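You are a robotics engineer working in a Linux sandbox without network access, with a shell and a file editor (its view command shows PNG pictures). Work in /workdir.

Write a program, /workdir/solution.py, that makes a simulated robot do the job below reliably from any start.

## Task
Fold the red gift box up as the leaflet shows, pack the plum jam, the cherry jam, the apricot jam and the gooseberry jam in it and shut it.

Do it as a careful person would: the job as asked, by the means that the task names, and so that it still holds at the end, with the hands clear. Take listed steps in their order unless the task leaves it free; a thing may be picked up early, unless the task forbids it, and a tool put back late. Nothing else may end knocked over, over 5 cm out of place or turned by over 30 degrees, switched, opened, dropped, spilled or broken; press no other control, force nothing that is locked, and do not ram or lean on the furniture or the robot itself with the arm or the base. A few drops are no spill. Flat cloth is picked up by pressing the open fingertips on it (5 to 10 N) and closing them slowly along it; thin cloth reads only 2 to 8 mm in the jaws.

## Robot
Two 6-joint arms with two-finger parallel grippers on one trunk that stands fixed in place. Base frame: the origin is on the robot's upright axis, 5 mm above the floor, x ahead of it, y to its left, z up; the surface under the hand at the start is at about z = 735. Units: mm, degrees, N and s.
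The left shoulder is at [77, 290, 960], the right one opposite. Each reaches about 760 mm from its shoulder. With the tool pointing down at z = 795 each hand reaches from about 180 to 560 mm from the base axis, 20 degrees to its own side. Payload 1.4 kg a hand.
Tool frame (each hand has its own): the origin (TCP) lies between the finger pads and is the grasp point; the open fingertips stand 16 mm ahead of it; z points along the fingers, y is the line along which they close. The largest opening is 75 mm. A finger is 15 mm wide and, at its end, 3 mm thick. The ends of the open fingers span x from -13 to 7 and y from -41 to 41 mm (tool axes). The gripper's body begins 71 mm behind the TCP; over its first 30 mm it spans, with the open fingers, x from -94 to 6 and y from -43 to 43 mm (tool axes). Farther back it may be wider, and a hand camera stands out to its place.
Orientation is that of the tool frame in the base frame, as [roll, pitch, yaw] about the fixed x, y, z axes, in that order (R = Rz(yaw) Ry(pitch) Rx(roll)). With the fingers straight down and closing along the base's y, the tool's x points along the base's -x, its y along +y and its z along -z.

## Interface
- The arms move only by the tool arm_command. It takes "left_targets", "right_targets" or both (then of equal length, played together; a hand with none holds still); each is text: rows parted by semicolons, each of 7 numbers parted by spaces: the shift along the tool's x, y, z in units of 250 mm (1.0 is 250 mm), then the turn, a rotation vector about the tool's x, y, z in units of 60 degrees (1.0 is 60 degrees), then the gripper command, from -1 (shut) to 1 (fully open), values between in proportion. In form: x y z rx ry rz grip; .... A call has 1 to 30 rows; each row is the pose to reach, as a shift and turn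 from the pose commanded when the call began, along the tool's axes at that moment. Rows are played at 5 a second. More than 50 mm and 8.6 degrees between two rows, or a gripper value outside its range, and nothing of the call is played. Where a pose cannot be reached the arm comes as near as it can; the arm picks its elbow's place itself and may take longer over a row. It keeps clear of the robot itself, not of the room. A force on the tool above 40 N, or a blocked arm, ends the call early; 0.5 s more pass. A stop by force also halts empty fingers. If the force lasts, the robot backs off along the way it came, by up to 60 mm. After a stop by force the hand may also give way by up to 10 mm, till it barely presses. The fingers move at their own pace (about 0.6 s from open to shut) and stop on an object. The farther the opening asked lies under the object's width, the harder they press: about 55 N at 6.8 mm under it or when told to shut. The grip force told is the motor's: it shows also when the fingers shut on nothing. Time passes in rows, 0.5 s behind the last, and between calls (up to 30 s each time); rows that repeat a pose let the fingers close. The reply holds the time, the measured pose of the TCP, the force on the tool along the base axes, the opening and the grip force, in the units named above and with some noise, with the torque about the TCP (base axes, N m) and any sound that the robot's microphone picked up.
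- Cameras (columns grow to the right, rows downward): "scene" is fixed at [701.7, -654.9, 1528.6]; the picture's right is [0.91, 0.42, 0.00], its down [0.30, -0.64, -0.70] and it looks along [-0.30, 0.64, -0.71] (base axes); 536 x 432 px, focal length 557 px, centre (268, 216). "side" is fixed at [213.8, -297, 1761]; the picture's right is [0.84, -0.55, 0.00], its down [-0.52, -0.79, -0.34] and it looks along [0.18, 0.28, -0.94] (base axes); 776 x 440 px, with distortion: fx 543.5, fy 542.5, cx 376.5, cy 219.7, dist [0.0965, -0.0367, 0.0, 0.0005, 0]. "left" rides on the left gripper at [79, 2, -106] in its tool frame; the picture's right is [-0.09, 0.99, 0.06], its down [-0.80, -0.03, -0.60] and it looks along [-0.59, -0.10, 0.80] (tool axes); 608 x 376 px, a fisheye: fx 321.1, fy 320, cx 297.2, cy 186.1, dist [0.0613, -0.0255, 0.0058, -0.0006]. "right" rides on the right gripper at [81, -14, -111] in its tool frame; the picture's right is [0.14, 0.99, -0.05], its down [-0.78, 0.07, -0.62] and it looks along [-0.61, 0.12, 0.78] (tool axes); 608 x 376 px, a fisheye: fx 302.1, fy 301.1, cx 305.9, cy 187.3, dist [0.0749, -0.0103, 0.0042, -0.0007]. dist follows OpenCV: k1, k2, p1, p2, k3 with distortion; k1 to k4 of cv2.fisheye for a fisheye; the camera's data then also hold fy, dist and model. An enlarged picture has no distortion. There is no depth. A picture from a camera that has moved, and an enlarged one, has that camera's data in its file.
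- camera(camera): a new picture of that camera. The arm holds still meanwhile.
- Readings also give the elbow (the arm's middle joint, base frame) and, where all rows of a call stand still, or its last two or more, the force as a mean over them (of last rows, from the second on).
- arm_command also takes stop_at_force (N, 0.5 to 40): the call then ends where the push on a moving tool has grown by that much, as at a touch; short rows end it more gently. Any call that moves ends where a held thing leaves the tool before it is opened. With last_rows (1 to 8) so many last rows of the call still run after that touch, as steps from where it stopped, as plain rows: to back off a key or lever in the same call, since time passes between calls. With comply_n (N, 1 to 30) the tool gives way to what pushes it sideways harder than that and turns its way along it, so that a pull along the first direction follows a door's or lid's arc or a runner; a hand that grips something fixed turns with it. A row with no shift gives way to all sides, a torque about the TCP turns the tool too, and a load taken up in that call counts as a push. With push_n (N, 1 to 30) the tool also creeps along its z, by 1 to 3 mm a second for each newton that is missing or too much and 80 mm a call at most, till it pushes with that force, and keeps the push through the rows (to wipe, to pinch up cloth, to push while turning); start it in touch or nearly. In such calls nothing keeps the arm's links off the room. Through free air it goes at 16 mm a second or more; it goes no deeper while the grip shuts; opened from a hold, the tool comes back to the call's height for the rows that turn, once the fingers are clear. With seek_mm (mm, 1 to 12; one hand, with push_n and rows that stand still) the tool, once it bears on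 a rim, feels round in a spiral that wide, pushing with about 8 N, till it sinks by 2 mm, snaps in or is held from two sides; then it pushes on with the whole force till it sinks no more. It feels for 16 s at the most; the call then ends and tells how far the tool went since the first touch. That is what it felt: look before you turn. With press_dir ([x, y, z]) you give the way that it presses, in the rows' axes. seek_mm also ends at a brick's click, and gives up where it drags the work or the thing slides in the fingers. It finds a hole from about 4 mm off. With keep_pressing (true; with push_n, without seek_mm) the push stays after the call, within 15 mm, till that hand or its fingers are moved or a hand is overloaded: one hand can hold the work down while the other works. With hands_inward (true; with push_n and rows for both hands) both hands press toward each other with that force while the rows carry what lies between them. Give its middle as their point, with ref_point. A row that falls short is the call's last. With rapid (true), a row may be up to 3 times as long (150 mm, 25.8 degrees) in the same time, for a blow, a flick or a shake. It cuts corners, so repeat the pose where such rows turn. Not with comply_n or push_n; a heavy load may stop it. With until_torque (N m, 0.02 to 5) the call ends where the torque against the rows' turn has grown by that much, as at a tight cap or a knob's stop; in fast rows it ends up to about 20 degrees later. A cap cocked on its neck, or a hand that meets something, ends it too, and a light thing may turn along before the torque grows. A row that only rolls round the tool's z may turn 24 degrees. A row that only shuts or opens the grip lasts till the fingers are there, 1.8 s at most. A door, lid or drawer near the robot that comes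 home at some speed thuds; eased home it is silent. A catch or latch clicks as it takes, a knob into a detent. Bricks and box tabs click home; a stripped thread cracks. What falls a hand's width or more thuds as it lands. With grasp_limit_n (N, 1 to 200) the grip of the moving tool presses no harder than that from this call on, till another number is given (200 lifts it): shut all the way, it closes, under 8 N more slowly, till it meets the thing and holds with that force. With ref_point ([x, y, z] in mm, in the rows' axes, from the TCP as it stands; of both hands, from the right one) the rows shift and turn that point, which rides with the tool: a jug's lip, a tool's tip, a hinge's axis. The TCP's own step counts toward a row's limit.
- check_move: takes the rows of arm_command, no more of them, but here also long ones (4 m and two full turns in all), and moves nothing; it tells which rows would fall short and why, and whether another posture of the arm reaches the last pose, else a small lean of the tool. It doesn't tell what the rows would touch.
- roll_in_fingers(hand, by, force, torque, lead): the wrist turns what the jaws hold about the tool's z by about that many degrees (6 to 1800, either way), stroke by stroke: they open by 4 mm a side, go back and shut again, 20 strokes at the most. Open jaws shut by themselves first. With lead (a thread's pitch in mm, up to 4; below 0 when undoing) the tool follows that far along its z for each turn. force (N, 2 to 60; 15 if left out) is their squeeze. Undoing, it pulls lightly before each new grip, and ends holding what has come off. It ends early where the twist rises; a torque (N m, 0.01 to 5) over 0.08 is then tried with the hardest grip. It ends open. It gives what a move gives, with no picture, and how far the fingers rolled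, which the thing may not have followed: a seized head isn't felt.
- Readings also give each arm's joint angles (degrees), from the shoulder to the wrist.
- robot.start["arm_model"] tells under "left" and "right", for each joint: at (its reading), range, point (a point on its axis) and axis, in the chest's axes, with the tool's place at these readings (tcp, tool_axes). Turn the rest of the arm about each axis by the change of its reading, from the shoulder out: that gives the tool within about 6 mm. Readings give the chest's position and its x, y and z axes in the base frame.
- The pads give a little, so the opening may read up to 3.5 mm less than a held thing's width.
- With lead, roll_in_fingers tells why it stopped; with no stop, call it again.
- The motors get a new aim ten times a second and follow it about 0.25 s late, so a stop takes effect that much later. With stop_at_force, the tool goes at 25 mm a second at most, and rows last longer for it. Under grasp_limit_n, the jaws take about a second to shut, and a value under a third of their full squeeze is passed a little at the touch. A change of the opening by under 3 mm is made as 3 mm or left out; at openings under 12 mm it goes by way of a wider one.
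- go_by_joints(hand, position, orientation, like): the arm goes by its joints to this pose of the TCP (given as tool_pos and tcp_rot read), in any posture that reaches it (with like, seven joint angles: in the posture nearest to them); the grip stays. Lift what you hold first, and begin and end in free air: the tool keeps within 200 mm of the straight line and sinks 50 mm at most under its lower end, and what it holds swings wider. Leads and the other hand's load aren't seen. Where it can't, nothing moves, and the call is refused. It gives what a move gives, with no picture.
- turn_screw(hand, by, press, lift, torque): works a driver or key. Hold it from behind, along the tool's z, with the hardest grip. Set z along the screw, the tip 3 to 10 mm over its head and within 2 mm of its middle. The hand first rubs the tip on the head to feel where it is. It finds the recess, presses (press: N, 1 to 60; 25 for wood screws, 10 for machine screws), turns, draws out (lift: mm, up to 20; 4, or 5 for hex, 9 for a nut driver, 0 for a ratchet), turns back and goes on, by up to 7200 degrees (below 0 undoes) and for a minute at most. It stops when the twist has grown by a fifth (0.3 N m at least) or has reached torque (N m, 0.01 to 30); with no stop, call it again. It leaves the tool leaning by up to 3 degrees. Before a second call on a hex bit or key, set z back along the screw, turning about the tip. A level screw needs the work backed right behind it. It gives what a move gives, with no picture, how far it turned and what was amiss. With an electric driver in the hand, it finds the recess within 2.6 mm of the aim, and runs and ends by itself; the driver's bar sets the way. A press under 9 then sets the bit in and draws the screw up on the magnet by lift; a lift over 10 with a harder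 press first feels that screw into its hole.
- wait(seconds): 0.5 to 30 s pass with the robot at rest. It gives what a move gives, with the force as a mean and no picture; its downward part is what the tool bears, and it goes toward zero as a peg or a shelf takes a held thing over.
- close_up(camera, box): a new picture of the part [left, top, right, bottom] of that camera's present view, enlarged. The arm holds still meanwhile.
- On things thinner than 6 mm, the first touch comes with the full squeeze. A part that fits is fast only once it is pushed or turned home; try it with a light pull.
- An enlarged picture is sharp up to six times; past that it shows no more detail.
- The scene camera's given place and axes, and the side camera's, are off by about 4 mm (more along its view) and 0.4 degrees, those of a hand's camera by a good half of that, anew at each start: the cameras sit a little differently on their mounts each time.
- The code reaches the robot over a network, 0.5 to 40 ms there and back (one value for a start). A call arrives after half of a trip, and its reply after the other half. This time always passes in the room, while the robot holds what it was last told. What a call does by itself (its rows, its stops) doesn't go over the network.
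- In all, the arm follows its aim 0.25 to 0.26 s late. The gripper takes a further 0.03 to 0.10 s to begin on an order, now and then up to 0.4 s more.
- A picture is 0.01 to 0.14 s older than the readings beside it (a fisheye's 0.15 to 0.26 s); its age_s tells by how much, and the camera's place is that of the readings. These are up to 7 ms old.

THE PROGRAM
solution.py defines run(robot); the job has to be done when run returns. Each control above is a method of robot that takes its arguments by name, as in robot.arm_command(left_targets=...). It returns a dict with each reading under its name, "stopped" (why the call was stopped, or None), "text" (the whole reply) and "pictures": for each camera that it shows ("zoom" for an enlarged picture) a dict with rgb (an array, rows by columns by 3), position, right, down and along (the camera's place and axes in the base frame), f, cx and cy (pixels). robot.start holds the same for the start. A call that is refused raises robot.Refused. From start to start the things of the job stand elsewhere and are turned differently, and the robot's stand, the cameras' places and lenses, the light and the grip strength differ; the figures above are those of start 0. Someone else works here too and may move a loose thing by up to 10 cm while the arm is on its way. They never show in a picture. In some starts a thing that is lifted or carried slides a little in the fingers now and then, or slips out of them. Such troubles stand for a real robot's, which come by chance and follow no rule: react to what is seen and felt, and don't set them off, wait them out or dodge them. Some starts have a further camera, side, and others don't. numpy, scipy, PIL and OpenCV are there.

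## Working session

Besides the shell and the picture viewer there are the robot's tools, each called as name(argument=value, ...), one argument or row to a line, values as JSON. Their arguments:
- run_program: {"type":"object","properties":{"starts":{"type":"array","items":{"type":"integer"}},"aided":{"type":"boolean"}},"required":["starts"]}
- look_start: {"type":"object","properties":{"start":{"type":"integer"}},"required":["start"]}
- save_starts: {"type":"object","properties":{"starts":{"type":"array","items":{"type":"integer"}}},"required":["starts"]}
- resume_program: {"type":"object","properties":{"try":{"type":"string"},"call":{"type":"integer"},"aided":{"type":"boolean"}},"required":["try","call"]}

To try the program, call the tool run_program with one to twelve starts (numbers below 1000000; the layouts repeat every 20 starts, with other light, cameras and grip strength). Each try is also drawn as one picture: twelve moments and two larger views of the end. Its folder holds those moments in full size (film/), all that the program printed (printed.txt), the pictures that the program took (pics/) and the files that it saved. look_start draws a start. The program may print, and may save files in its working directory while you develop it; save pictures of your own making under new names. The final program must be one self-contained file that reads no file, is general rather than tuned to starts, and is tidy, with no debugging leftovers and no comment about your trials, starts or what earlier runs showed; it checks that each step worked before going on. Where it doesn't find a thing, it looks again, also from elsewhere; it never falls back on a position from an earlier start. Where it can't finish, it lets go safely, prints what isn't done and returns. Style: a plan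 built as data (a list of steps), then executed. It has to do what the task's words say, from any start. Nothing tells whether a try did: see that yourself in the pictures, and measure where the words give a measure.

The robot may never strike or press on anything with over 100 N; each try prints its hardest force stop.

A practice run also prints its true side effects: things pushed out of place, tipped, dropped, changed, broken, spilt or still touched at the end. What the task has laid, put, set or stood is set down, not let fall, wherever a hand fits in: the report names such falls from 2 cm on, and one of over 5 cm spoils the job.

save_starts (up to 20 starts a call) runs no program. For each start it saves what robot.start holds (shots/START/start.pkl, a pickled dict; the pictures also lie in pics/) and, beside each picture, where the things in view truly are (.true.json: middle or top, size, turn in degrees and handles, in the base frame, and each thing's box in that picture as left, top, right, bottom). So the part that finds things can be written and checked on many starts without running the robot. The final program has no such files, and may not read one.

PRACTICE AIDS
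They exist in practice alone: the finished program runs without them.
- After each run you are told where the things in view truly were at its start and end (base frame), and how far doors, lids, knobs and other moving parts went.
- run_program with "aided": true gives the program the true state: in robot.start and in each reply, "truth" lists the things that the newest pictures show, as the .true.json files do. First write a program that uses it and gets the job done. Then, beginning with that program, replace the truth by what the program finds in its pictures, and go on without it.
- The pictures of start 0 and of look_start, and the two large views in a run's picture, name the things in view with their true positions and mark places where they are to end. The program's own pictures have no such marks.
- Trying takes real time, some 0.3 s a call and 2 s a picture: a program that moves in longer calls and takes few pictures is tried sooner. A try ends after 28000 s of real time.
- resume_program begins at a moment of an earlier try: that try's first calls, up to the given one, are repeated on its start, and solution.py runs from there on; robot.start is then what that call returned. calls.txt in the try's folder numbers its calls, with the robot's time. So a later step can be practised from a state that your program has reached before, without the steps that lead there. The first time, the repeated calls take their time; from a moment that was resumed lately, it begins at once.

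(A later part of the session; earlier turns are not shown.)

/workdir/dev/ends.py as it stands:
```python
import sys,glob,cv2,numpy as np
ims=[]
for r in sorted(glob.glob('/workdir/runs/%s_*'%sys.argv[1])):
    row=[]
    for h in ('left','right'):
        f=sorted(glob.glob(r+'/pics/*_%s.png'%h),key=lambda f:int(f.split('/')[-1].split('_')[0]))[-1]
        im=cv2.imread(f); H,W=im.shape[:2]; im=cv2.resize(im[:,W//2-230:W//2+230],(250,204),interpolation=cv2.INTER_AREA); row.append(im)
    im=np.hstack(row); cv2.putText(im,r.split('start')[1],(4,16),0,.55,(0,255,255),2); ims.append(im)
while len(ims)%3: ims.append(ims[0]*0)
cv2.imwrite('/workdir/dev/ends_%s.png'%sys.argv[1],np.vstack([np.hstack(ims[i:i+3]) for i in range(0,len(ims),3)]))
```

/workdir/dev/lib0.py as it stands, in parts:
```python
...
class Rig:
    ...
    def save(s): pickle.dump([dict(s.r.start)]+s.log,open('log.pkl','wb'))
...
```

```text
truly, parts that move: red gift box right back ear turns from 90 (shut) to 0 (open) degrees: 0 at the start, -18.8 to 172 on the way, 89.5 at the end; red gift box right front ear turns from 90 (shut) to 0 (open) degrees: -0 at the start, -18.8 to 136.4 on the way, 89.6 at the end; red gift box right side turns from 90 (shut) to 0 (open) degrees: 0 at the start, 0 to 142.8 on the way, 89.5 at the end; red gift box back wall turns from 90 (shut) to 0 (open) degrees: -0 at the start, -2.6 to 90.8 on the way, 88 at the end; red gift box right lid wing turns from 90 (shut) to 0 (open) degrees: 0 at the start, 0 to 172 on the way, 99.2 at the end; red gift box front wall turns from 90 (shut) to 0 (open) degrees: -0 at the start, -1.2 to 92.2 on the way, 89.4 at the end; red gift box wall top turns from 90 (shut) to 0 (open) degrees: -0 at the start, -0.3 to 90.3 on the way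, 88.8 at the end; red gift box lid turns from 90 (shut) to 0 (open) degrees: 0 at the start, -0.1 to 92.5 on the way, 92.5 at the end
roll the front wall over till it locks: the creases are still too stiff
The box is folded, packed and shut.

start 4003: the program ran to its end; ended at 2342 s after 1284 calls; force stops 0; side effects: none; picture: runs/108_start4003/film.png
truly, at the start (base frame, mm): red gift box middle [318.0, -25.0, 735.0], turned -178.0 degrees; plum jam middle [503.0, -66.0, 760.0], turned 106.0 degrees; red gift box inside top [318.0, -27.0, 736.0], turned -178.0 degrees; cherry jam middle [516.0, -2.0, 760.0], turned 153.0 degrees; apricot jam middle [513.0, -160.0, 760.0], turned 97.0 degrees; gooseberry jam middle [510.0, 77.0, 760.0], turned 51.0 degrees; red gift box back wall middle [321.0, -127.0, 735.0], turned to -0.0 degrees (shut 90.0, open 0.0); red gift box lid middle [324.0, -224.0, 735.0], turned to 0.0 degrees (shut 90.0, open 0.0); red gift box inner wall middle [313.0, 135.0, 735.0], turned to -0.0 degrees (shut 90.0, open 0.0); red gift box wall top middle [314.0, 106.0, 735.0], turned to -0.0 degrees (shut 90.0, open 0.0); red gift box left lid wing middle [430.0, -224.0, 735.0], turned to 0.0 degrees (shut 90.0, open 0.0); red gift box front wall middle [315.0, 77.0, 735.0], turned to -0.0 degrees (shut 90.0, open 0.0); red gift box left back ear middle [438.0, -123.0, 735.0], turned to 0.0 degrees (shut 90.0, open 0.0); red gift box left front ear middle [432.0, 81.0, 735.0], turned to -0.0 degrees (shut 90.0, open 0.0); red gift box right lid wing middle [218.0, -230.0, 735.0], turned to 0.0 degrees (shut 90.0, open 0.0); red gift box lid flap middle [327.0, -316.0, 735.0], turned to 0.0 degrees (shut 90.0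, open 0.0)
truly, at the end (base frame, mm): red gift box middle [365.0, 15.0, 735.0], turned 175.0 degrees; plum jam middle [327.0, -3.0, 755.0], turned 55.0 degrees; red gift box inside top [365.0, 13.0, 736.0], turned 175.0 degrees; cherry jam middle [392.0, -21.0, 755.0], turned -94.0 degrees; apricot jam middle [330.0, 43.0, 755.0], turned 161.0 degrees; gooseberry jam middle [408.0, 23.0, 755.0], turned 69.0 degrees; red gift box wall top middle [371.0, 88.0, 786.0], turned to 86.3 degrees (shut 90.0, open 0.0); red gift box right front ear middle [309.0, 93.0, 761.0], turned to 89.6 degrees (shut 90.0, open 0.0); red gift box front wall middle [372.0, 91.0, 761.0], turned to 89.4 degrees (shut 90.0, open 0.0); red gift box inner wall middle [371.0, 84.0, 761.0], turned to 92.9 degrees (shut 90.0, open 0.0); red gift box lid flap middle [371.0, 80.0, 766.0], turned to 87.7 degrees (shut 90.0, open 0.0); red gift box left front ear middle [433.0, 83.0, 761.0], turned to 89.6 degrees (shut 90.0, open 0.0); red gift box back wall middle [359.0, -63.0, 761.0], turned to 87.6 degrees (shut 90.0, open 0.0); red gift box right back ear middle [296.0, -53.0, 761.0], turned to 89.7 degrees (shut 90.0, open 0.0)
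truly, parts that move: red gift box back wall turns from 90 (shut) to 0 (open) degrees: -0 at the start, -3 to 90.8 on the way, 87.6 at the end; red gift box lid turns from 90 (shut) to 0 (open) degrees: 0 at the start, -0.1 to 91.9 on the way, 91.9 at the end; red gift box inner wall turns from 90 (shut) to 0 (open) degrees: -0 at the start, -0 to 122.2 on the way, 92.9 at the end; red gift box wall top turns from 90 (shut) to 0 (open) degrees: -0 at the start, -0.2 to 90.3 on the way, 86.3 at the end; red gift box left lid wing turns from 90 (shut) to 0 (open) degrees: 0 at the start, 0 to 172 on the way, 99.1 at the end; red gift box front wall turns from 90 (shut) to 0 (open) degrees: -0 at the start, -1.1 to 92.1 on the way, 89.4 at the end; red gift box left back ear turns from 90 (shut) to 0 (open) degrees: 0 at the start, -20.2 to 172 on the way, 89.9 at the end; red gift box left front ear turns from 90 (shut) to 0 (open) degrees: -0 at the start, -20.3 to 133.9 on the way, 89.6 at the end
raise the left side: the left arm stopped: stopped in row 1 (left hand): the arm was blocked (hand on something outside); the commanded pose is now the measured one
The box is folded, packed and shut.

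start 4004: the program ran to its end; ended at 2471 s after 1414 calls; force stops 0; side effects: none; picture: runs/108_start4004/film.png
truly, at the start (base frame, mm): red gift box middle [304.0, 98.0, 734.0], turned 158.0 degrees; plum jam middle [554.0, -39.0, 761.0], turned 113.0 degrees; red gift box inside top [303.0, 96.0, 735.0], turned 158.0 degrees; cherry jam middle [523.0, -123.0, 761.0], turned 69.0 degrees; apricot jam middle [557.0, 64.0, 761.0], turned 156.0 degrees; gooseberry jam middle [544.0, 160.0, 761.0], turned -65.0 degrees; red gift box inner wall middle [364.0, 245.0, 734.0], turned to -0.0 degrees (shut 90.0, open 0.0); red gift box wall top middle [353.0, 219.0, 734.0], turned to -0.0 degrees (shut 90.0, open 0.0); red gift box left lid wing middle [326.0, -130.0, 734.0], turned to 0.0 degrees (shut 90.0, open 0.0); red gift box front wall middle [342.0, 192.0, 734.0], turned to -0.0 degrees (shut 90.0, open 0.0); red gift box lid middle [228.0, -87.0, 734.0], turned to -0.0 degrees (shut 90.0, open 0.0); red gift box left back ear middle [374.0, -41.0, 734.0], turned to 0.0 degrees (shut 90.0, open 0.0); red gift box right front ear middle [234.0, 237.0, 734.0], turned to -0.0 degrees (shut 90.0, open 0.0); red gift box back wall middle [265.0, 3.0, 734.0], turned to -0.0 degrees (shut 90.0, open 0.0); red gift box lid flap middle [193.0, -172.0, 734.0], turned to 0.0 degrees (shut 90.0, open 0.0); red gift box left front ear middle [451.0, 148.0, 734.0], turned to -0.0 degrees (shut 90.0, open 0.0)
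truly, at the end (base frame, mm): red gift box middle [358.0, -13.0, 734.0], turned -180.0 degrees; plum jam middle [320.0, -47.0, 757.0], turned 96.0 degrees; red gift box inside top [358.0, -15.0, 735.0], turned -180.0 degrees; cherry jam middle [388.0, -46.0, 757.0], turned -23.0 degrees; apricot jam middle [349.0, 2.0, 757.0], turned 30.0 degrees; gooseberry jam middle [396.0, 8.0, 757.0], turned -16.0 degrees; red gift box right back ear middle [295.0, -87.0, 760.0], turned to 89.4 degrees (shut 90.0, open 0.0); red gift box back wall middle [359.0, -91.0, 760.0], turned to 87.5 degrees (shut 90.0, open 0.0); red gift box wall top middle [358.0, 61.0, 785.0], turned to 86.1 degrees (shut 90.0, open 0.0); red gift box left back ear middle [422.0, -86.0, 760.0], turned to 89.4 degrees (shut 90.0, open 0.0); red gift box right front ear middle [296.0, 60.0, 760.0], turned to 89.6 degrees (shut 90.0, open 0.0); red gift box front wall middle [358.0, 64.0, 760.0], turned to 89.4 degrees (shut 90.0, open 0.0); red gift box inner wall middle [358.0, 57.0, 760.0], turned to 93.1 degrees (shut 90.0, open 0.0); red gift box lid flap middle [358.0, 52.0, 765.0], turned to 87.7 degrees (shut 90.0, open 0.0); red gift box left front ear middle [421.0, 61.0, 760.0], turned to 89.6 degrees (shut 90.0, open 0.0)
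truly, parts that move: red gift box inner wall turns from 90 (shut) to 0 (open) degrees: -0 at the start, -0 to 122.2 on the way, 93.1 at the end; red gift box wall top turns from 90 (shut) to 0 (open) degrees: -0 at the start, -0.1 to 89.8 on the way, 86.1 at the end; red gift box left lid wing turns from 90 (shut) to 0 (open) degrees: 0 at the start, 0 to 172 on the way, 98.9 at the end; red gift box front wall turns from 90 (shut) to 0 (open) degrees: -0 at the start, -1.5 to 92.7 on the way, 89.4 at the end; red gift box lid turns from 90 (shut) to 0 (open) degrees: -0 at the start, -0.2 to 92 on the way, 92 at the end; red gift box left back ear turns from 90 (shut) to 0 (open) degrees: 0 at the start, -13.1 to 172 on the way, 89.4 at the end; red gift box right front ear turns from 90 (shut) to 0 (open) degrees: -0 at the start, -11.7 to 139.8 on the way, 89.6 at the end; red gift box back wall turns from 90 (shut) to 0 (open) degrees: -0 at the start, -0.5 to 90.8 on the way, 87.5 at the end
raise the right side: the left arm stopped: stopped in row 1 (left hand): the arm was blocked; the commanded pose is now the measured one
pack the apricot jam: the left arm stopped: stopped in row 1 (left hand): the held thing left the tool; the commanded pose is now the measured one
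The box is folded, packed and shut.

start 4005: the program ran to its end; ended at 2338 s after 1321 calls; force stops 0; side effects: none; picture: runs/108_start4005/film.png
truly, at the start (base frame, mm): red gift box middle [335.0, -51.0, 740.0], turned -171.0 degrees; plum jam middle [555.0, -185.0, 765.0], turned -77.0 degrees; red gift box inside top [336.0, -53.0, 741.0], turned -171.0 degrees; cherry jam middle [538.0, -4.0, 765.0], turned 11.0 degrees; apricot jam middle [529.0, 65.0, 765.0], turned -166.0 degrees; gooseberry jam middle [531.0, -124.0, 765.0], turned -52.0 degrees; red gift box back wall middle [352.0, -152.0, 740.0], turned to -0.0 degrees (shut 90.0, open 0.0); red gift box lid middle [368.0, -248.0, 740.0], turned to 0.0 degrees (shut 90.0, open 0.0); red gift box right back ear middle [237.0, -171.0, 740.0], turned to 0.0 degrees (shut 90.0, open 0.0); red gift box left back ear middle [468.0, -132.0, 740.0], turned to 0.0 degrees (shut 90.0, open 0.0); red gift box right lid wing middle [264.0, -268.0, 740.0], turned to 0.0 degrees (shut 90.0, open 0.0); red gift box left lid wing middle [474.0, -233.0, 740.0], turned to 0.0 degrees (shut 90.0, open 0.0); red gift box inner wall middle [309.0, 106.0, 740.0], turned to -0.0 degrees (shut 90.0, open 0.0); red gift box wall top middle [314.0, 78.0, 740.0], turned to -0.0 degrees (shut 90.0, open 0.0); red gift box front wall middle [319.0, 50.0, 740.0], turned to -0.0 degrees (shut 90.0, open 0.0); red gift box lid flap middle [383.0, -339.0, 740.0], turned to 0.0 degrees (shut 90.0, open 0.0)
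truly, at the end (base frame, mm): red gift box middle [377.0, 16.0, 740.0], turned 175.0 degrees; plum jam middle [337.0, -19.0, 760.0], turned -90.0 degrees; red gift box inside top [377.0, 14.0, 741.0], turned 175.0 degrees; cherry jam middle [397.0, -4.0, 760.0], turned -45.0 degrees; apricot jam middle [336.0, 53.0, 760.0], turned 93.0 degrees; gooseberry jam middle [404.0, 37.0, 760.0], turned -12.0 degrees; red gift box right front ear middle [321.0, 94.0, 766.0], turned to 89.6 degrees (shut 90.0, open 0.0); red gift box wall top middle [383.0, 89.0, 791.0], turned to 89.3 degrees (shut 90.0, open 0.0); red gift box front wall middle [384.0, 92.0, 765.0], turned to 89.4 degrees (shut 90.0, open 0.0); red gift box inner wall middle [383.0, 85.0, 766.0], turned to 89.9 degrees (shut 90.0, open 0.0); red gift box lid flap middle [383.0, 81.0, 772.0], turned to 88.1 degrees (shut 90.0, open 0.0); red gift box left front ear middle [445.0, 83.0, 765.0], turned to 89.6 degrees (shut 90.0, open 0.0); red gift box back wall middle [370.0, -62.0, 765.0], turned to 87.5 degrees (shut 90.0, open 0.0); red gift box right back ear middle [308.0, -52.0, 766.0], turned to 89.6 degrees (shut 90.0, open 0.0); red gift box left back ear middle [433.0, -63.0, 765.0], turned to 89.6 degrees (shut 90.0, open 0.0)
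truly, parts that move: red gift box back wall turns from 90 (shut) to 0 (open) degrees: -0 at the start, -0.5 to 90.8 on the way, 87.5 at the end; red gift box lid turns from 90 (shut) to 0 (open) degrees: 0 at the start, -0.1 to 91.5 on the way, 91.5 at the end; red gift box right back ear turns from 90 (shut) to 0 (open) degrees: 0 at the start, -21.5 to 172 on the way, 89.6 at the end; red gift box left back ear turns from 90 (shut) to 0 (open) degrees: 0 at the start, -15.7 to 172 on the way, 89.6 at the end; red gift box right lid wing turns from 90 (shut) to 0 (open) degrees: 0 at the start, 0 to 172 on the way, 99 at the end; red gift box left lid wing turns from 90 (shut) to 0 (open) degrees: 0 at the start, 0 to 172 on the way, 99.1 at the end; red gift box inner wall turns from 90 (shut) to 0 (open) degrees: -0 at the start, -0 to 121.1 on the way, 89.9 at the end; red gift box wall top turns from 90 (shut) to 0 (open) degrees: -0 at the start, -0.3 to 90.8 on the way, 89.3 at the end
roll the front wall over till it locks: the tabs don't click home
The box is folded, packed and shut.

start 4006: the program ran to its end; ended at 2324 s after 1293 calls; force stops 0; side effects: none; picture: runs/108_start4006/film.png
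truly, at the start (base frame, mm): red gift box middle [398.0, -44.0, 736.0], turned -175.0 degrees; plum jam middle [649.0, -51.0, 763.0], turned 121.0 degrees; red gift box inside top [398.0, -46.0, 737.0], turned -175.0 degrees; cherry jam middle [618.0, -156.0, 763.0], turned 19.0 degrees; apricot jam middle [601.0, -302.0, 763.0], turned 127.0 degrees; gooseberry jam middle [616.0, -222.0, 763.0], turned 8.0 degrees; red gift box right front ear middle [272.0, 48.0, 736.0], turned to -0.0 degrees (shut 90.0, open 0.0); red gift box wall top middle [386.0, 87.0, 736.0], turned to -0.0 degrees (shut 90.0, open 0.0); red gift box inner wall middle [384.0, 115.0, 736.0], turned to -0.0 degrees (shut 90.0, open 0.0); red gift box front wall middle [389.0, 58.0, 736.0], turned to -0.0 degrees (shut 90.0, open 0.0); red gift box right lid wing middle [309.0, -255.0, 736.0], turned to 0.0 degrees (shut 90.0, open 0.0); red gift box right back ear middle [290.0, -155.0, 736.0], turned to 0.0 degrees (shut 90.0, open 0.0); red gift box lid middle [415.0, -242.0, 736.0], turned to 0.0 degrees (shut 90.0, open 0.0); red gift box right side middle [281.0, -54.0, 736.0], turned to 0.0 degrees (shut 90.0, open 0.0); red gift box back wall middle [406.0, -146.0, 736.0], turned to -0.0 degrees (shut 90.0, open 0.0); red gift box lid flap middle [422.0, -335.0, 736.0], turned to 0.0 degrees (shut 90.0, open 0.0)
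truly, at the end (base frame, mm): red gift box middle [382.0, 13.0, 736.0], turned 174.0 degrees; plum jam middle [341.0, -17.0, 758.0], turned 175.0 degrees; red gift box inside top [382.0, 11.0, 737.0], turned 174.0 degrees; cherry jam middle [410.0, -27.0, 758.0], turned 102.0 degrees; apricot jam middle [345.0, 32.0, 758.0], turned -139.0 degrees; gooseberry jam middle [412.0, 31.0, 758.0], turned 43.0 degrees; red gift box right front ear middle [327.0, 92.0, 762.0], turned to 89.6 degrees (shut 90.0, open 0.0); red gift box wall top middle [389.0, 86.0, 787.0], turned to 83.7 degrees (shut 90.0, open 0.0); red gift box front wall middle [389.0, 89.0, 762.0], turned to 89.5 degrees (shut 90.0, open 0.0); red gift box inner wall middle [389.0, 82.0, 763.0], turned to 95.4 degrees (shut 90.0, open 0.0); red gift box lid flap middle [388.0, 78.0, 760.0], turned to 87.1 degrees (shut 90.0, open 0.0); red gift box back wall middle [374.0, -64.0, 762.0], turned to 89.5 degrees (shut 90.0, open 0.0); red gift box right back ear middle [311.0, -54.0, 762.0], turned to 89.6 degrees (shut 90.0, open 0.0); red gift box left front ear middle [451.0, 80.0, 762.0], turned to 89.6 degrees (shut 90.0, open 0.0); red gift box left back ear middle [437.0, -65.0, 762.0], turned to 92.0 degrees (shut 90.0, open 0.0)
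truly, parts that move: red gift box right front ear turns from 90 (shut) to 0 (open) degrees: -0 at the start, -10.7 to 136.5 on the way, 89.6 at the end; red gift box wall top turns from 90 (shut) to 0 (open) degrees: -0 at the start, -0.2 to 84.6 on the way, 83.7 at the end; red gift box inner wall turns from 90 (shut) to 0 (open) degrees: -0 at the start, -0 to 122.9 on the way, 95.4 at the end; red gift box front wall turns from 90 (shut) to 0 (open) degrees: -0 at the start, -1.2 to 92.9 on the way, 89.5 at the end; red gift box right lid wing turns from 90 (shut) to 0 (open) degrees: 0 at the start, 0 to 172 on the way, 98.5 at the end; red gift box right back ear turns from 90 (shut) to 0 (open) degrees: 0 at the start, -10.7 to 172 on the way, 89.6 at the end; red gift box lid turns from 90 (shut) to 0 (open) degrees: 0 at the start, -0.1 to 93 on the way, 93 at the end; red gift box right side turns from 90 (shut) to 0 (open) degrees: 0 at the start, 0 to 139.7 on the way, 89.5 at the end
roll the front wall over till it locks: the creases are still too stiff
The box is folded, packed and shut.

start 4007: the program ran to its end; ended at 2321 s after 1289 calls; force stops 1, the hardest at 40 N; side effects: none; picture: runs/108_start4007/film.png
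truly, at the start (base frame, mm): red gift box middle [341.0, 108.0, 750.0], turned 157.0 degrees; plum jam middle [568.0, 149.0, 778.0], turned 52.0 degrees; red gift box inside top [340.0, 106.0, 752.0], turned 157.0 degrees; cherry jam middle [556.0, -110.0, 778.0], turned 21.0 degrees; apricot jam middle [545.0, 11.0, 778.0], turned -94.0 degrees; gooseberry jam middle [556.0, 64.0, 778.0], turned 26.0 degrees; red gift box lid middle [262.0, -76.0, 750.0], turned to -0.0 degrees (shut 90.0, open 0.0); red gift box lid flap middle [226.0, -161.0, 750.0], turned to 0.0 degrees (shut 90.0, open 0.0); red gift box left lid wing middle [359.0, -120.0, 750.0], turned to 0.0 degrees (shut 90.0, open 0.0); red gift box back wall middle [300.0, 14.0, 750.0], turned to -0.0 degrees (shut 90.0, open 0.0); red gift box right lid wing middle [163.0, -37.0, 750.0], turned to 0.0 degrees (shut 90.0, open 0.0); red gift box right side middle [233.0, 154.0, 750.0], turned to 0.0 degrees (shut 90.0, open 0.0); red gift box right front ear middle [273.0, 248.0, 750.0], turned to -0.0 degrees (shut 90.0, open 0.0); red gift box left back ear middle [408.0, -32.0, 750.0], turned to 0.0 degrees (shut 90.0, open 0.0); red gift box right back ear middle [193.0, 60.0, 750.0], turned to 0.0 degrees (shut 90.0, open 0.0); red gift box front wall middle [381.0, 202.0, 750.0], turned to -0.0 degrees (shut 90.0, open 0.0)
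truly, at the end (base frame, mm): red gift box middle [365.0, 15.0, 750.0], turned 175.0 degrees; plum jam middle [322.0, 3.0, 773.0], turned 5.0 degrees; red gift box inside top [364.0, 13.0, 752.0], turned 175.0 degrees; cherry jam middle [390.0, -20.0, 773.0], turned 118.0 degrees; apricot jam middle [325.0, 45.0, 773.0], turned -59.0 degrees; gooseberry jam middle [392.0, 49.0, 773.0], turned -43.0 degrees; red gift box wall top middle [371.0, 88.0, 801.0], turned to 86.5 degrees (shut 90.0, open 0.0); red gift box right front ear middle [309.0, 93.0, 776.0], turned to 89.6 degrees (shut 90.0, open 0.0); red gift box front wall middle [371.0, 91.0, 776.0], turned to 89.4 degrees (shut 90.0, open 0.0); red gift box inner wall middle [371.0, 84.0, 776.0], turned to 92.7 degrees (shut 90.0, open 0.0); red gift box lid flap middle [370.0, 80.0, 775.0], turned to 85.7 degrees (shut 90.0, open 0.0); red gift box left front ear middle [433.0, 83.0, 775.0], turned to 89.6 degrees (shut 90.0, open 0.0); red gift box back wall middle [358.0, -63.0, 776.0], turned to 87.7 degrees (shut 90.0, open 0.0); red gift box right back ear middle [295.0, -53.0, 776.0], turned to 90.3 degrees (shut 90.0, open 0.0); red gift box left back ear middle [421.0, -63.0, 775.0], turned to 90.7 degrees (shut 90.0, open 0.0)
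truly, parts that move: red gift box lid turns from 90 (shut) to 0 (open) degrees: -0 at the start, -0.2 to 94.1 on the way, 94.1 at the end; red gift box lid flap turns from 90 (shut) to 0 (open) degrees: 0 at the start, 0 to 116.8 on the way, 85.7 at the end; red gift box left lid wing turns from 90 (shut) to 0 (open) degrees: 0 at the start, 0 to 172 on the way, 98.9 at the end; red gift box back wall turns from 90 (shut) to 0 (open) degrees: -0 at the start, -0.7 to 90.8 on the way, 87.7 at the end; red gift box right lid wing turns from 90 (shut) to 0 (open) degrees: 0 at the start, 0 to 172 on the way, 99.2 at the end; red gift box right side turns from 90 (shut) to 0 (open) degrees: 0 at the start, 0 to 139.1 on the way, 89.7 at the end; red gift box right front ear turns from 90 (shut) to 0 (open) degrees: -0 at the start, -9.3 to 124.7 on the way, 89.6 at the end; red gift box left back ear turns from 90 (shut) to 0 (open) degrees: 0 at the start, -13.6 to 172 on the way, 90.7 at the end
raise the left side: the right arm stopped: stopped in row 1 (right hand): the force on the tool passed its limit at 40 N (the readings are from after the stop); the commanded pose is now the measured one
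The box is folded, packed and shut.

start 4008: the program ran to its end; ended at 2671 s after 1545 calls; force stops 0; side effects: none; picture: runs/108_start4008/film.png
truly, at the start (base frame, mm): red gift box middle [399.0, -92.0, 742.0], turned 175.0 degrees; plum jam middle [629.0, -99.0, 768.0], turned -72.0 degrees; red gift box inside top [399.0, -93.0, 743.0], turned 175.0 degrees; cherry jam middle [613.0, -22.0, 768.0], turned 74.0 degrees; apricot jam middle [638.0, 81.0, 768.0], turned -4.0 degrees; gooseberry jam middle [634.0, -171.0, 768.0], turned -20.0 degrees; red gift box right back ear middle [274.0, -183.0, 742.0], turned to 0.0 degrees (shut 90.0, open 0.0); red gift box back wall middle [390.0, -194.0, 742.0], turned to -0.0 degrees (shut 90.0, open 0.0); red gift box right lid wing middle [275.0, -284.0, 742.0], turned to 0.0 degrees (shut 90.0, open 0.0); red gift box lid middle [382.0, -290.0, 742.0], turned to 0.0 degrees (shut 90.0, open 0.0); red gift box right side middle [282.0, -81.0, 742.0], turned to 0.0 degrees (shut 90.0, open 0.0); red gift box lid flap middle [374.0, -382.0, 742.0], turned to 0.0 degrees (shut 90.0, open 0.0); red gift box left back ear middle [507.0, -203.0, 742.0], turned to 0.0 degrees (shut 90.0, open 0.0); red gift box left lid wing middle [488.0, -303.0, 742.0], turned to 0.0 degrees (shut 90.0, open 0.0); red gift box left side middle [516.0, -102.0, 742.0], turned to 0.0 degrees (shut 90.0, open 0.0); red gift box right front ear middle [292.0, 21.0, 742.0], turned to -0.0 degrees (shut 90.0, open 0.0)
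truly, at the end (base frame, mm): red gift box middle [362.0, -25.0, 742.0], turned 173.0 degrees; plum jam middle [322.0, -55.0, 763.0], turned 17.0 degrees; red gift box inside top [362.0, -27.0, 743.0], turned 173.0 degrees; cherry jam middle [387.0, -56.0, 763.0], turned -40.0 degrees; apricot jam middle [323.0, 10.0, 763.0], turned -8.0 degrees; gooseberry jam middle [394.0, -9.0, 763.0], turned 39.0 degrees; red gift box back wall middle [352.0, -102.0, 768.0], turned to 87.7 degrees (shut 90.0, open 0.0); red gift box right back ear middle [290.0, -90.0, 768.0], turned to 90.4 degrees (shut 90.0, open 0.0); red gift box left back ear middle [416.0, -105.0, 768.0], turned to 90.7 degrees (shut 90.0, open 0.0); red gift box right front ear middle [309.0, 56.0, 768.0], turned to 89.6 degrees (shut 90.0, open 0.0); red gift box wall top middle [371.0, 48.0, 793.0], turned to 84.7 degrees (shut 90.0, open 0.0); red gift box front wall middle [372.0, 51.0, 768.0], turned to 89.5 degrees (shut 90.0, open 0.0); red gift box inner wall middle [371.0, 44.0, 768.0], turned to 94.5 degrees (shut 90.0, open 0.0); red gift box lid flap middle [370.0, 40.0, 768.0], turned to 86.1 degrees (shut 90.0, open 0.0)
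truly, parts that move: red gift box right back ear turns from 90 (shut) to 0 (open) degrees: 0 at the start, -14.3 to 172 on the way, 90.4 at the end; red gift box back wall turns from 90 (shut) to 0 (open) degrees: -0 at the start, -1 to 90.8 on the way, 87.7 at the end; red gift box right lid wing turns from 90 (shut) to 0 (open) degrees: 0 at the start, 0 to 172 on the way, 98 at the end; red gift box lid turns from 90 (shut) to 0 (open) degrees: 0 at the start, -0.2 to 93.7 on the way, 93.7 at the end; red gift box right side turns from 90 (shut) to 0 (open) degrees: 0 at the start, 0 to 141.5 on the way, 89.6 at the end; red gift box lid flap turns from 90 (shut) to 0 (open) degrees: 0 at the start, 0 to 117.6 on the way, 86.1 at the end; red gift box left back ear turns from 90 (shut) to 0 (open) degrees: 0 at the start, -11.9 to 172 on the way, 90.7 at the end; red gift box left lid wing turns from 90 (shut) to 0 (open) degrees: 0 at the start, 0 to 168.8 on the way, 96.1 at the end
roll the front wall over till it locks: the creases are still too stiff
pack the apricot jam: something is in the jar's way
The box is folded, packed and shut.

start 4009: the program ran to its end; ended at 2327 s after 1309 calls; force stops 1, the hardest at 40 N; side effects: none; picture: runs/108_start4009/film.png
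truly, at the start (base frame, mm): red gift box middle [355.0, -14.0, 748.0], turned 133.0 degrees; plum jam middle [538.0, -191.0, 776.0], turned -179.0 degrees; red gift box inside top [353.0, -16.0, 749.0], turned 133.0 degrees; cherry jam middle [535.0, -124.0, 776.0], turned 28.0 degrees; apricot jam middle [494.0, -259.0, 776.0], turned -74.0 degrees; gooseberry jam middle [559.0, -54.0, 776.0], turned -47.0 degrees; red gift box right side middle [274.0, 71.0, 748.0], turned to 0.0 degrees (shut 90.0, open 0.0); red gift box right back ear middle [200.0, 1.0, 748.0], turned to 0.0 degrees (shut 90.0, open 0.0); red gift box back wall middle [280.0, -85.0, 748.0], turned to -0.0 degrees (shut 90.0, open 0.0); red gift box left lid wing middle [281.0, -231.0, 748.0], turned to 0.0 degrees (shut 90.0, open 0.0); red gift box left back ear middle [361.0, -169.0, 748.0], turned to 0.0 degrees (shut 90.0, open 0.0); red gift box right front ear middle [349.0, 141.0, 748.0], turned to -0.0 degrees (shut 90.0, open 0.0); red gift box front wall middle [429.0, 56.0, 748.0], turned to -0.0 degrees (shut 90.0, open 0.0); red gift box right lid wing middle [134.0, -76.0, 748.0], turned to 0.0 degrees (shut 90.0, open 0.0); red gift box lid middle [210.0, -151.0, 748.0], turned to -0.0 degrees (shut 90.0, open 0.0); red gift box left side middle [435.0, -100.0, 748.0], turned to -0.0 degrees (shut 90.0, open 0.0)
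truly, at the end (base frame, mm): red gift box middle [361.0, 15.0, 748.0], turned 176.0 degrees; plum jam middle [319.0, -18.0, 770.0], turned 171.0 degrees; red gift box inside top [361.0, 13.0, 749.0], turned 176.0 degrees; cherry jam middle [392.0, -24.0, 770.0], turned 108.0 degrees; apricot jam middle [322.0, 34.0, 770.0], turned 46.0 degrees; gooseberry jam middle [389.0, 27.0, 770.0], turned 16.0 degrees; red gift box wall top middle [367.0, 88.0, 799.0], turned to 86.3 degrees (shut 90.0, open 0.0); red gift box right front ear middle [304.0, 93.0, 773.0], turned to 89.6 degrees (shut 90.0, open 0.0); red gift box front wall middle [367.0, 92.0, 773.0], turned to 89.4 degrees (shut 90.0, open 0.0); red gift box inner wall middle [366.0, 84.0, 774.0], turned to 92.9 degrees (shut 90.0, open 0.0); red gift box lid flap middle [366.0, 80.0, 779.0], turned to 87.8 degrees (shut 90.0, open 0.0); jam board middle [536.0, -163.0, 751.0], turned -107.0 degrees; red gift box left front ear middle [429.0, 83.0, 774.0], turned to 89.6 degrees (shut 90.0, open 0.0); red gift box back wall middle [355.0, -62.0, 773.0], turned to 87.5 degrees (shut 90.0, open 0.0); red gift box right back ear middle [292.0, -53.0, 773.0], turned to 89.8 degrees (shut 90.0, open 0.0); red gift box left back ear middle [418.0, -63.0, 774.0], turned to 89.5 degrees (shut 90.0, open 0.0)
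truly, parts that move: red gift box right side turns from 90 (shut) to 0 (open) degrees: 0 at the start, 0 to 141.7 on the way, 89.8 at the end; red gift box right back ear turns from 90 (shut) to 0 (open) degrees: 0 at the start, -14.8 to 172 on the way, 89.8 at the end; red gift box back wall turns from 90 (shut) to 0 (open) degrees: -0 at the start, -0.1 to 90.8 on the way, 87.5 at the end; red gift box left lid wing turns from 90 (shut) to 0 (open) degrees: 0 at the start, 0 to 172 on the way, 98.6 at the end; red gift box left back ear turns from 90 (shut) to 0 (open) degrees: 0 at the start, -16.7 to 172 on the way, 89.5 at the end; red gift box right front ear turns from 90 (shut) to 0 (open) degrees: -0 at the start, -14.8 to 140.1 on the way, 89.6 at the end; red gift box front wall turns from 90 (shut) to 0 (open) degrees: -0 at the start, -1.5 to 91.9 on the way, 89.4 at the end; red gift box right lid wing turns from 90 (shut) to 0 (open) degrees: 0 at the start, 0 to 172 on the way, 98.9 at the end
raise the left side: the right arm stopped: stopped in row 2 (right hand): the force on the tool passed its limit at 40 N (the readings are from after the stop); the commanded pose is now the measured one
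The box is folded, packed and shut.
```

```bash
cd /workdir && cmp solution.py dev/final_107.py && echo same && python3 dev/ends.py 108 && ls dev/ends_108.png; cat runs/108_start4004/printed.txt | tail; grep -n "left the tool" runs/108_start4004/calls.txt | head; ls runs/108_start4004 runs/108_start4004/film
```

```text
same
dev/ends_108.png
raise the right side: the left arm stopped: stopped in row 1 (left hand): the arm was blocked; the commanded pose is now the measured one
pack the apricot jam: the left arm stopped: stopped in row 1 (left hand): the held thing left the tool; the commanded pose is now the measured one
The box is folded, packed and shut.
runs/108_start4004:
calls.txt
film
film.png
pics
printed.txt
solution.py

runs/108_start4004/film:
00_0s.png
01_42s.png
02_94s.png
03_227s.png
04_364s.png
05_577s.png
06_793s.png
07_989s.png
08_1218s.png
09_1664s.png
10_2050s.png
11_2471s.png
```

View /workdir/runs/108_start4004/film.png

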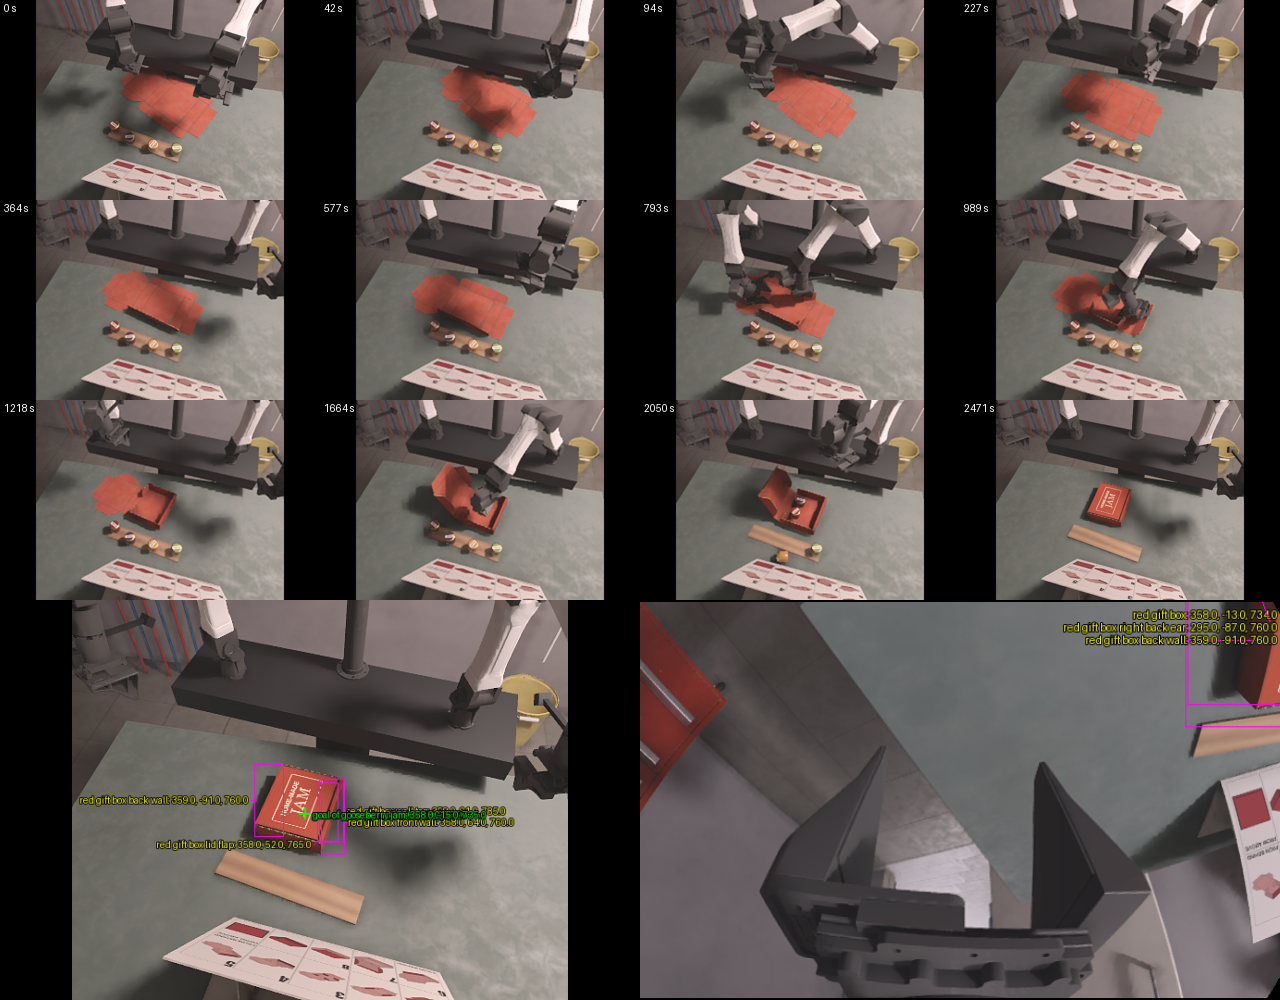

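View /workdir/dev/ends_108.png

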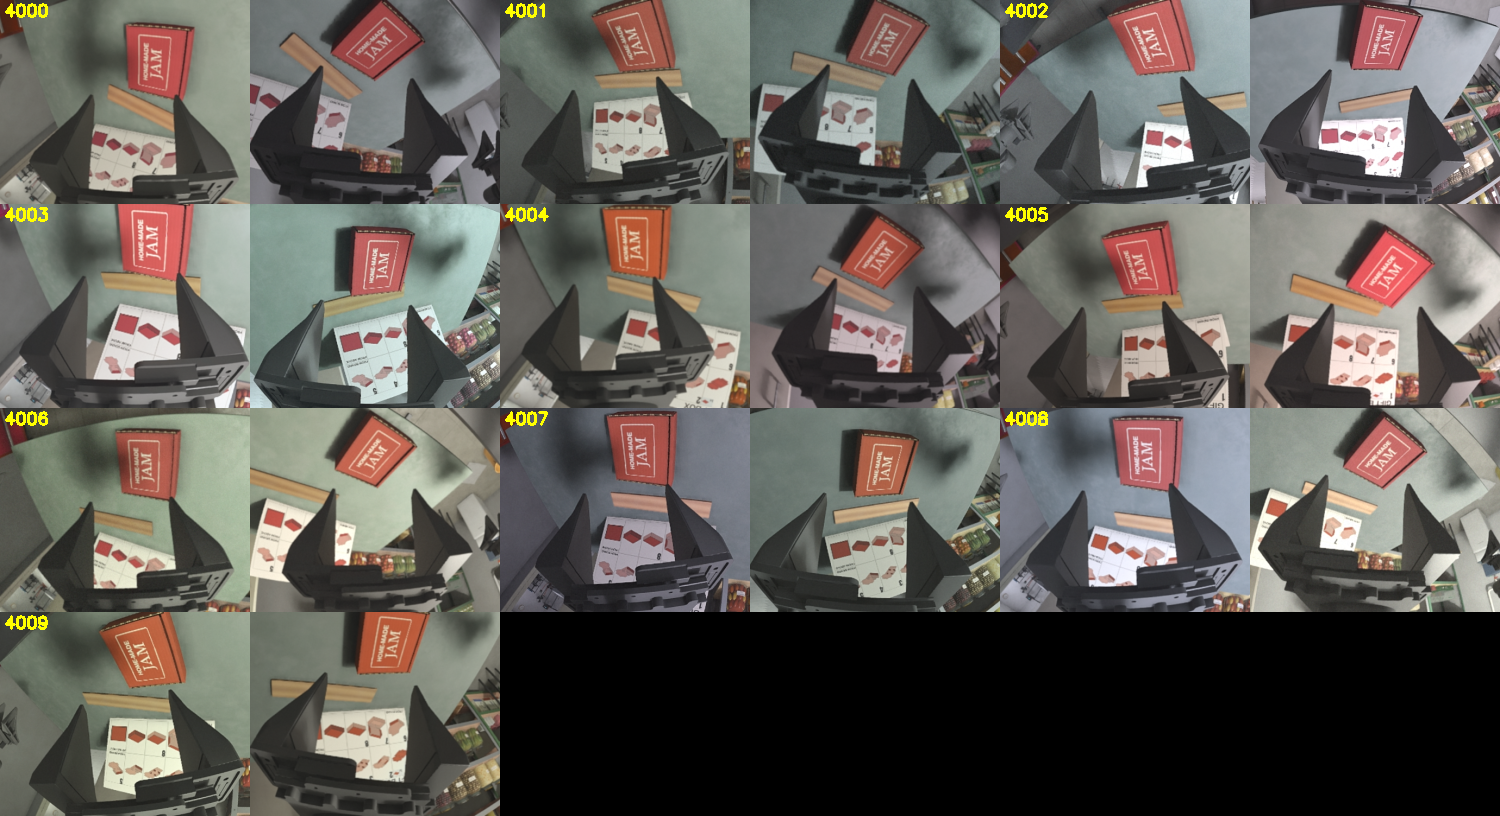

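```bash
cd /workdir && ls runs/108_start4004/pics/*.png | tail -40; python3 - <<'E'
import glob
from PIL import Image, ImageDraw
fs=sorted(glob.glob('runs/108_start4004/pics/*.png'),key=lambda f:int(f.split('/')[-1].split('_')[0]))[-30:]
W,H=304,200
im=Image.new('RGB',(W*5,H*6))
for i,f in enumerate(fs):
    a=Image.open(f).convert('RGB'); a.thumbnail((W,H)); ImageDraw.Draw(a).text((2,2),f.split('/')[-1],fill='yellow')
    im.paste(a,((i%5)*W,(i//5)*H))
im.save('dev/last_4004.png')
E
```

```text
runs/108_start4004/pics/760_zoom.png
runs/108_start4004/pics/761_zoom.png
runs/108_start4004/pics/764_left.png
runs/108_start4004/pics/767_left.png
runs/108_start4004/pics/771_right.png
runs/108_start4004/pics/793_zoom.png
runs/108_start4004/pics/794_zoom.png
runs/108_start4004/pics/797_left.png
runs/108_start4004/pics/800_left.png
runs/108_start4004/pics/804_right.png
runs/108_start4004/pics/828_zoom.png
runs/108_start4004/pics/829_zoom.png
runs/108_start4004/pics/832_left.png
runs/108_start4004/pics/835_left.png
runs/108_start4004/pics/839_right.png
runs/108_start4004/pics/862_zoom.png
runs/108_start4004/pics/863_zoom.png
runs/108_start4004/pics/866_left.png
runs/108_start4004/pics/869_left.png
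runs/108_start4004/pics/873_right.png
runs/108_start4004/pics/888_zoom.png
runs/108_start4004/pics/889_zoom.png
runs/108_start4004/pics/892_left.png
runs/108_start4004/pics/895_left.png
runs/108_start4004/pics/900_right.png
runs/108_start4004/pics/912_zoom.png
runs/108_start4004/pics/913_zoom.png
runs/108_start4004/pics/916_left.png
runs/108_start4004/pics/919_left.png
runs/108_start4004/pics/923_right.png
runs/108_start4004/pics/950_zoom.png
runs/108_start4004/pics/951_zoom.png
runs/108_start4004/pics/954_left.png
runs/108_start4004/pics/957_left.png
runs/108_start4004/pics/961_right.png
runs/108_start4004/pics/973_zoom.png
runs/108_start4004/pics/974_zoom.png
runs/108_start4004/pics/977_left.png
runs/108_start4004/pics/980_left.png
runs/108_start4004/pics/984_right.png
```

View /workdir/dev/last_4004.png

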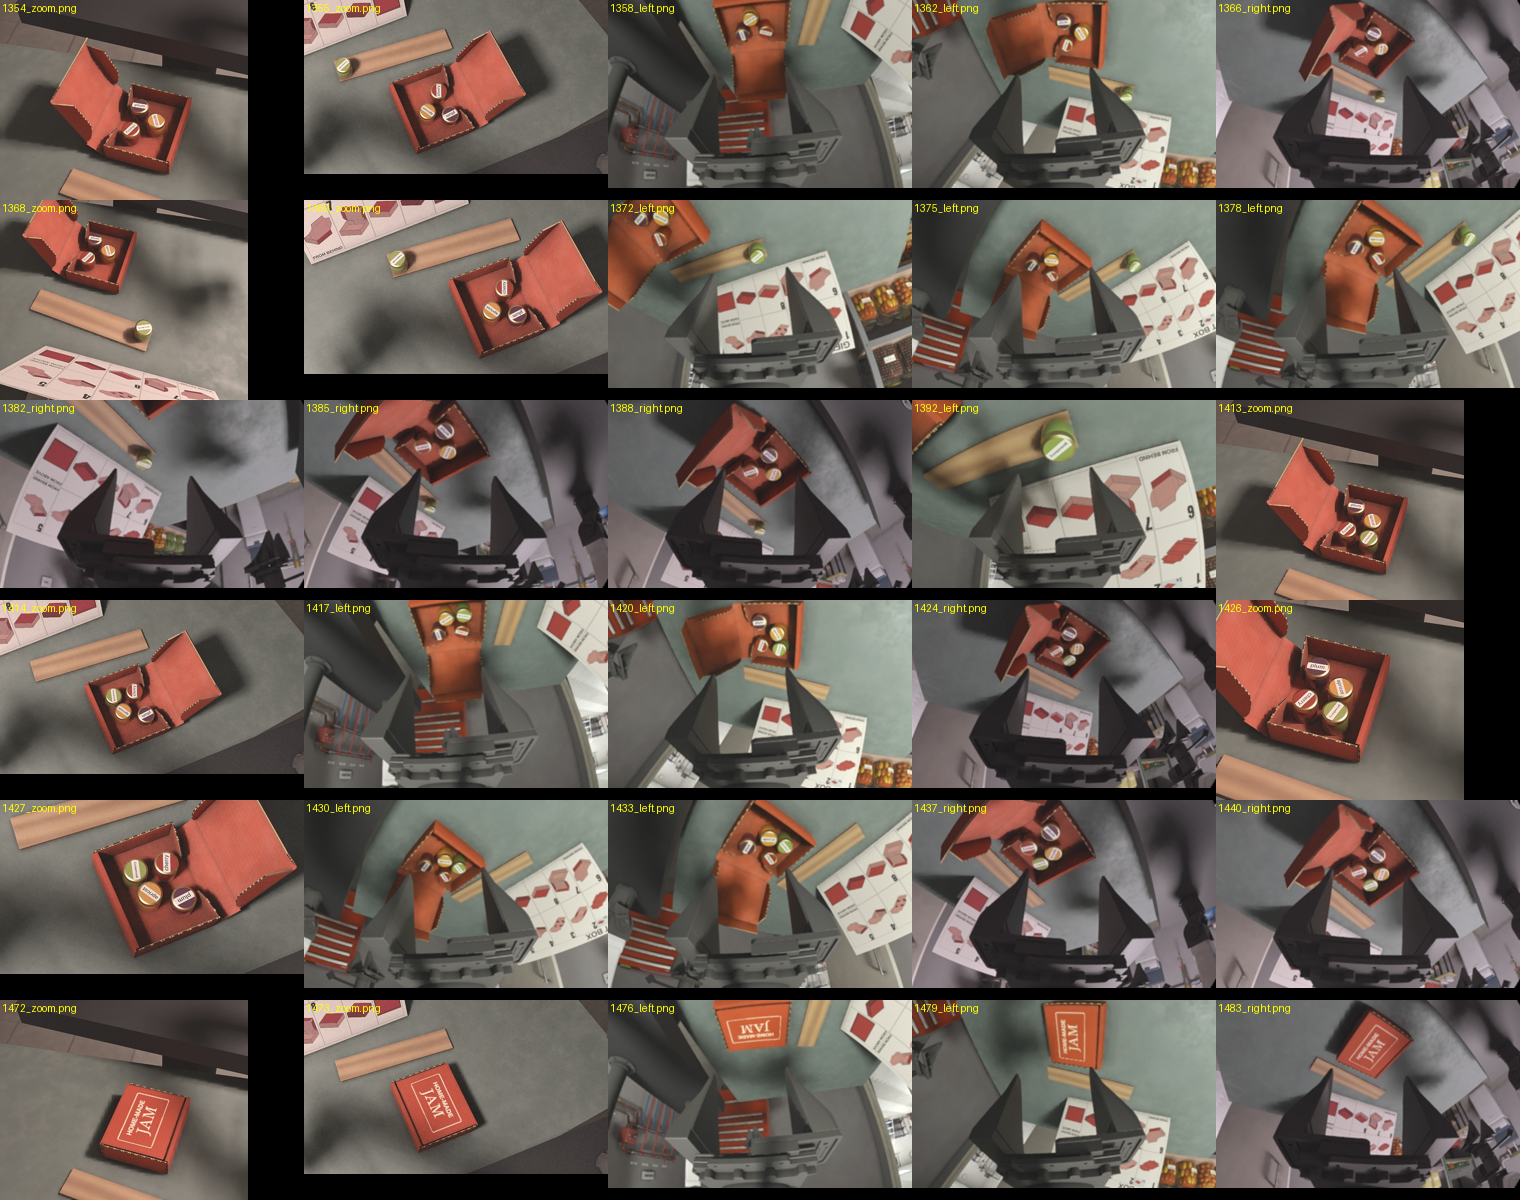

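```bash
cd /workdir && cmp solution.py runs/108_start4004/solution.py && cmp solution.py runs/107_start4010/solution.py && echo "same file as in the last 20 tries"; python3 -m py_compile solution.py && echo compiles; grep -nE "open\(|pickle|truth|imwrite|\.save\(|np\.load|^import|^from" solution.py; echo; grep -n "print(" solution.py; echo; for d in runs/107_* runs/108_*; do echo "== $d"; cut -c1-130 $d/printed.txt; done
```

```text
same file as in the last 20 tries
compiles
6:import itertools
7:import re
8:from collections import namedtuple
9:from contextlib import contextmanager, suppress
10:from functools import cached_property, partial
11:from operator import itemgetter, methodcaller as do
13:import cv2
14:import numpy as np
15:from scipy.ndimage import map_coordinates
16:from scipy.optimize import linear_sum_assignment
17:from scipy.spatial import ConvexHull
18:from scipy.spatial.distance import cdist
19:from scipy.spatial.transform import Rotation

2073:                print(f"{step.title}: {trouble}")
2081:            print("Not done:", "; ".join(step.title for step in PLAN[count:]))
2083:    print("The box is folded, packed and shut.")

== runs/107_start4010
roll the front wall over till it locks: the creases are still too stiff
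The box is folded, packed and shut.
== runs/107_start4011
raise the left side: the left arm stopped: stopped in row 1 (left hand): the arm was blocked (hand on something outside); the comm
raise the left side: the right arm stopped: stopped in row 1 (right hand): the force on the tool passed its limit at 40 N (the rea
roll the front wall over till it locks: the creases are still too stiff
pack the plum jam: the jar isn't where it was
The box is folded, packed and shut.
== runs/107_start4012
raise the left side: the right arm stopped: stopped in row 1 (right hand): the arm was blocked (hand on something outside); the co
The box is folded, packed and shut.
== runs/107_start4013
roll the front wall over till it locks: the creases are still too stiff
The box is folded, packed and shut.
== runs/107_start4014
roll the front wall over till it locks: the tabs don't click home
roll the front wall over till it locks: the creases are still too stiff
The box is folded, packed and shut.
== runs/107_start4015
roll the front wall over till it locks: the creases are still too stiff
The box is folded, packed and shut.
== runs/107_start4016
The box is folded, packed and shut.
== runs/107_start4017
raise the right side: the left arm stopped: stopped in row 1 (left hand): the arm was blocked (hand on something outside); the com
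raise the right side: the left arm stopped: stopped in row 1 (left hand): the arm was blocked; the commanded pose is now the measu
The box is folded, packed and shut.
== runs/107_start4018
raise the left side: the right arm stopped: stopped in row 1 (right hand): the arm was blocked (hand on something outside); the co
roll the front wall over till it locks: the tabs don't click home
The box is folded, packed and shut.
== runs/107_start4019
roll the front wall over till it locks: the creases are still too stiff
The box is folded, packed and shut.
== runs/108_start4000
raise the left side: the left arm stopped: stopped in row 1 (left hand): the arm was blocked (hand on something outside); the comm
The box is folded, packed and shut.
== runs/108_start4001
The box is folded, packed and shut.
== runs/108_start4002
roll the front wall over till it locks: the creases are still too stiff
The box is folded, packed and shut.
== runs/108_start4003
raise the left side: the left arm stopped: stopped in row 1 (left hand): the arm was blocked (hand on something outside); the comm
The box is folded, packed and shut.
== runs/108_start4004
raise the right side: the left arm stopped: stopped in row 1 (left hand): the arm was blocked; the commanded pose is now the measu
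pack the apricot jam: the left arm stopped: stopped in row 1 (left hand): the held thing left the tool; the commanded pose is now 
The box is folded, packed and shut.
== runs/108_start4005
roll the front wall over till it locks: the tabs don't click home
The box is folded, packed and shut.
== runs/108_start4006
roll the front wall over till it locks: the creases are still too stiff
The box is folded, packed and shut.
== runs/108_start4007
raise the left side: the right arm stopped: stopped in row 1 (right hand): the force on the tool passed its limit at 40 N (the rea
The box is folded, packed and shut.
== runs/108_start4008
roll the front wall over till it locks: the creases are still too stiff
pack the apricot jam: something is in the jar's way
The box is folded, packed and shut.
== runs/108_start4009
raise the left side: the right arm stopped: stopped in row 2 (right hand): the force on the tool passed its limit at 40 N (the rea
The box is folded, packed and shut.
```

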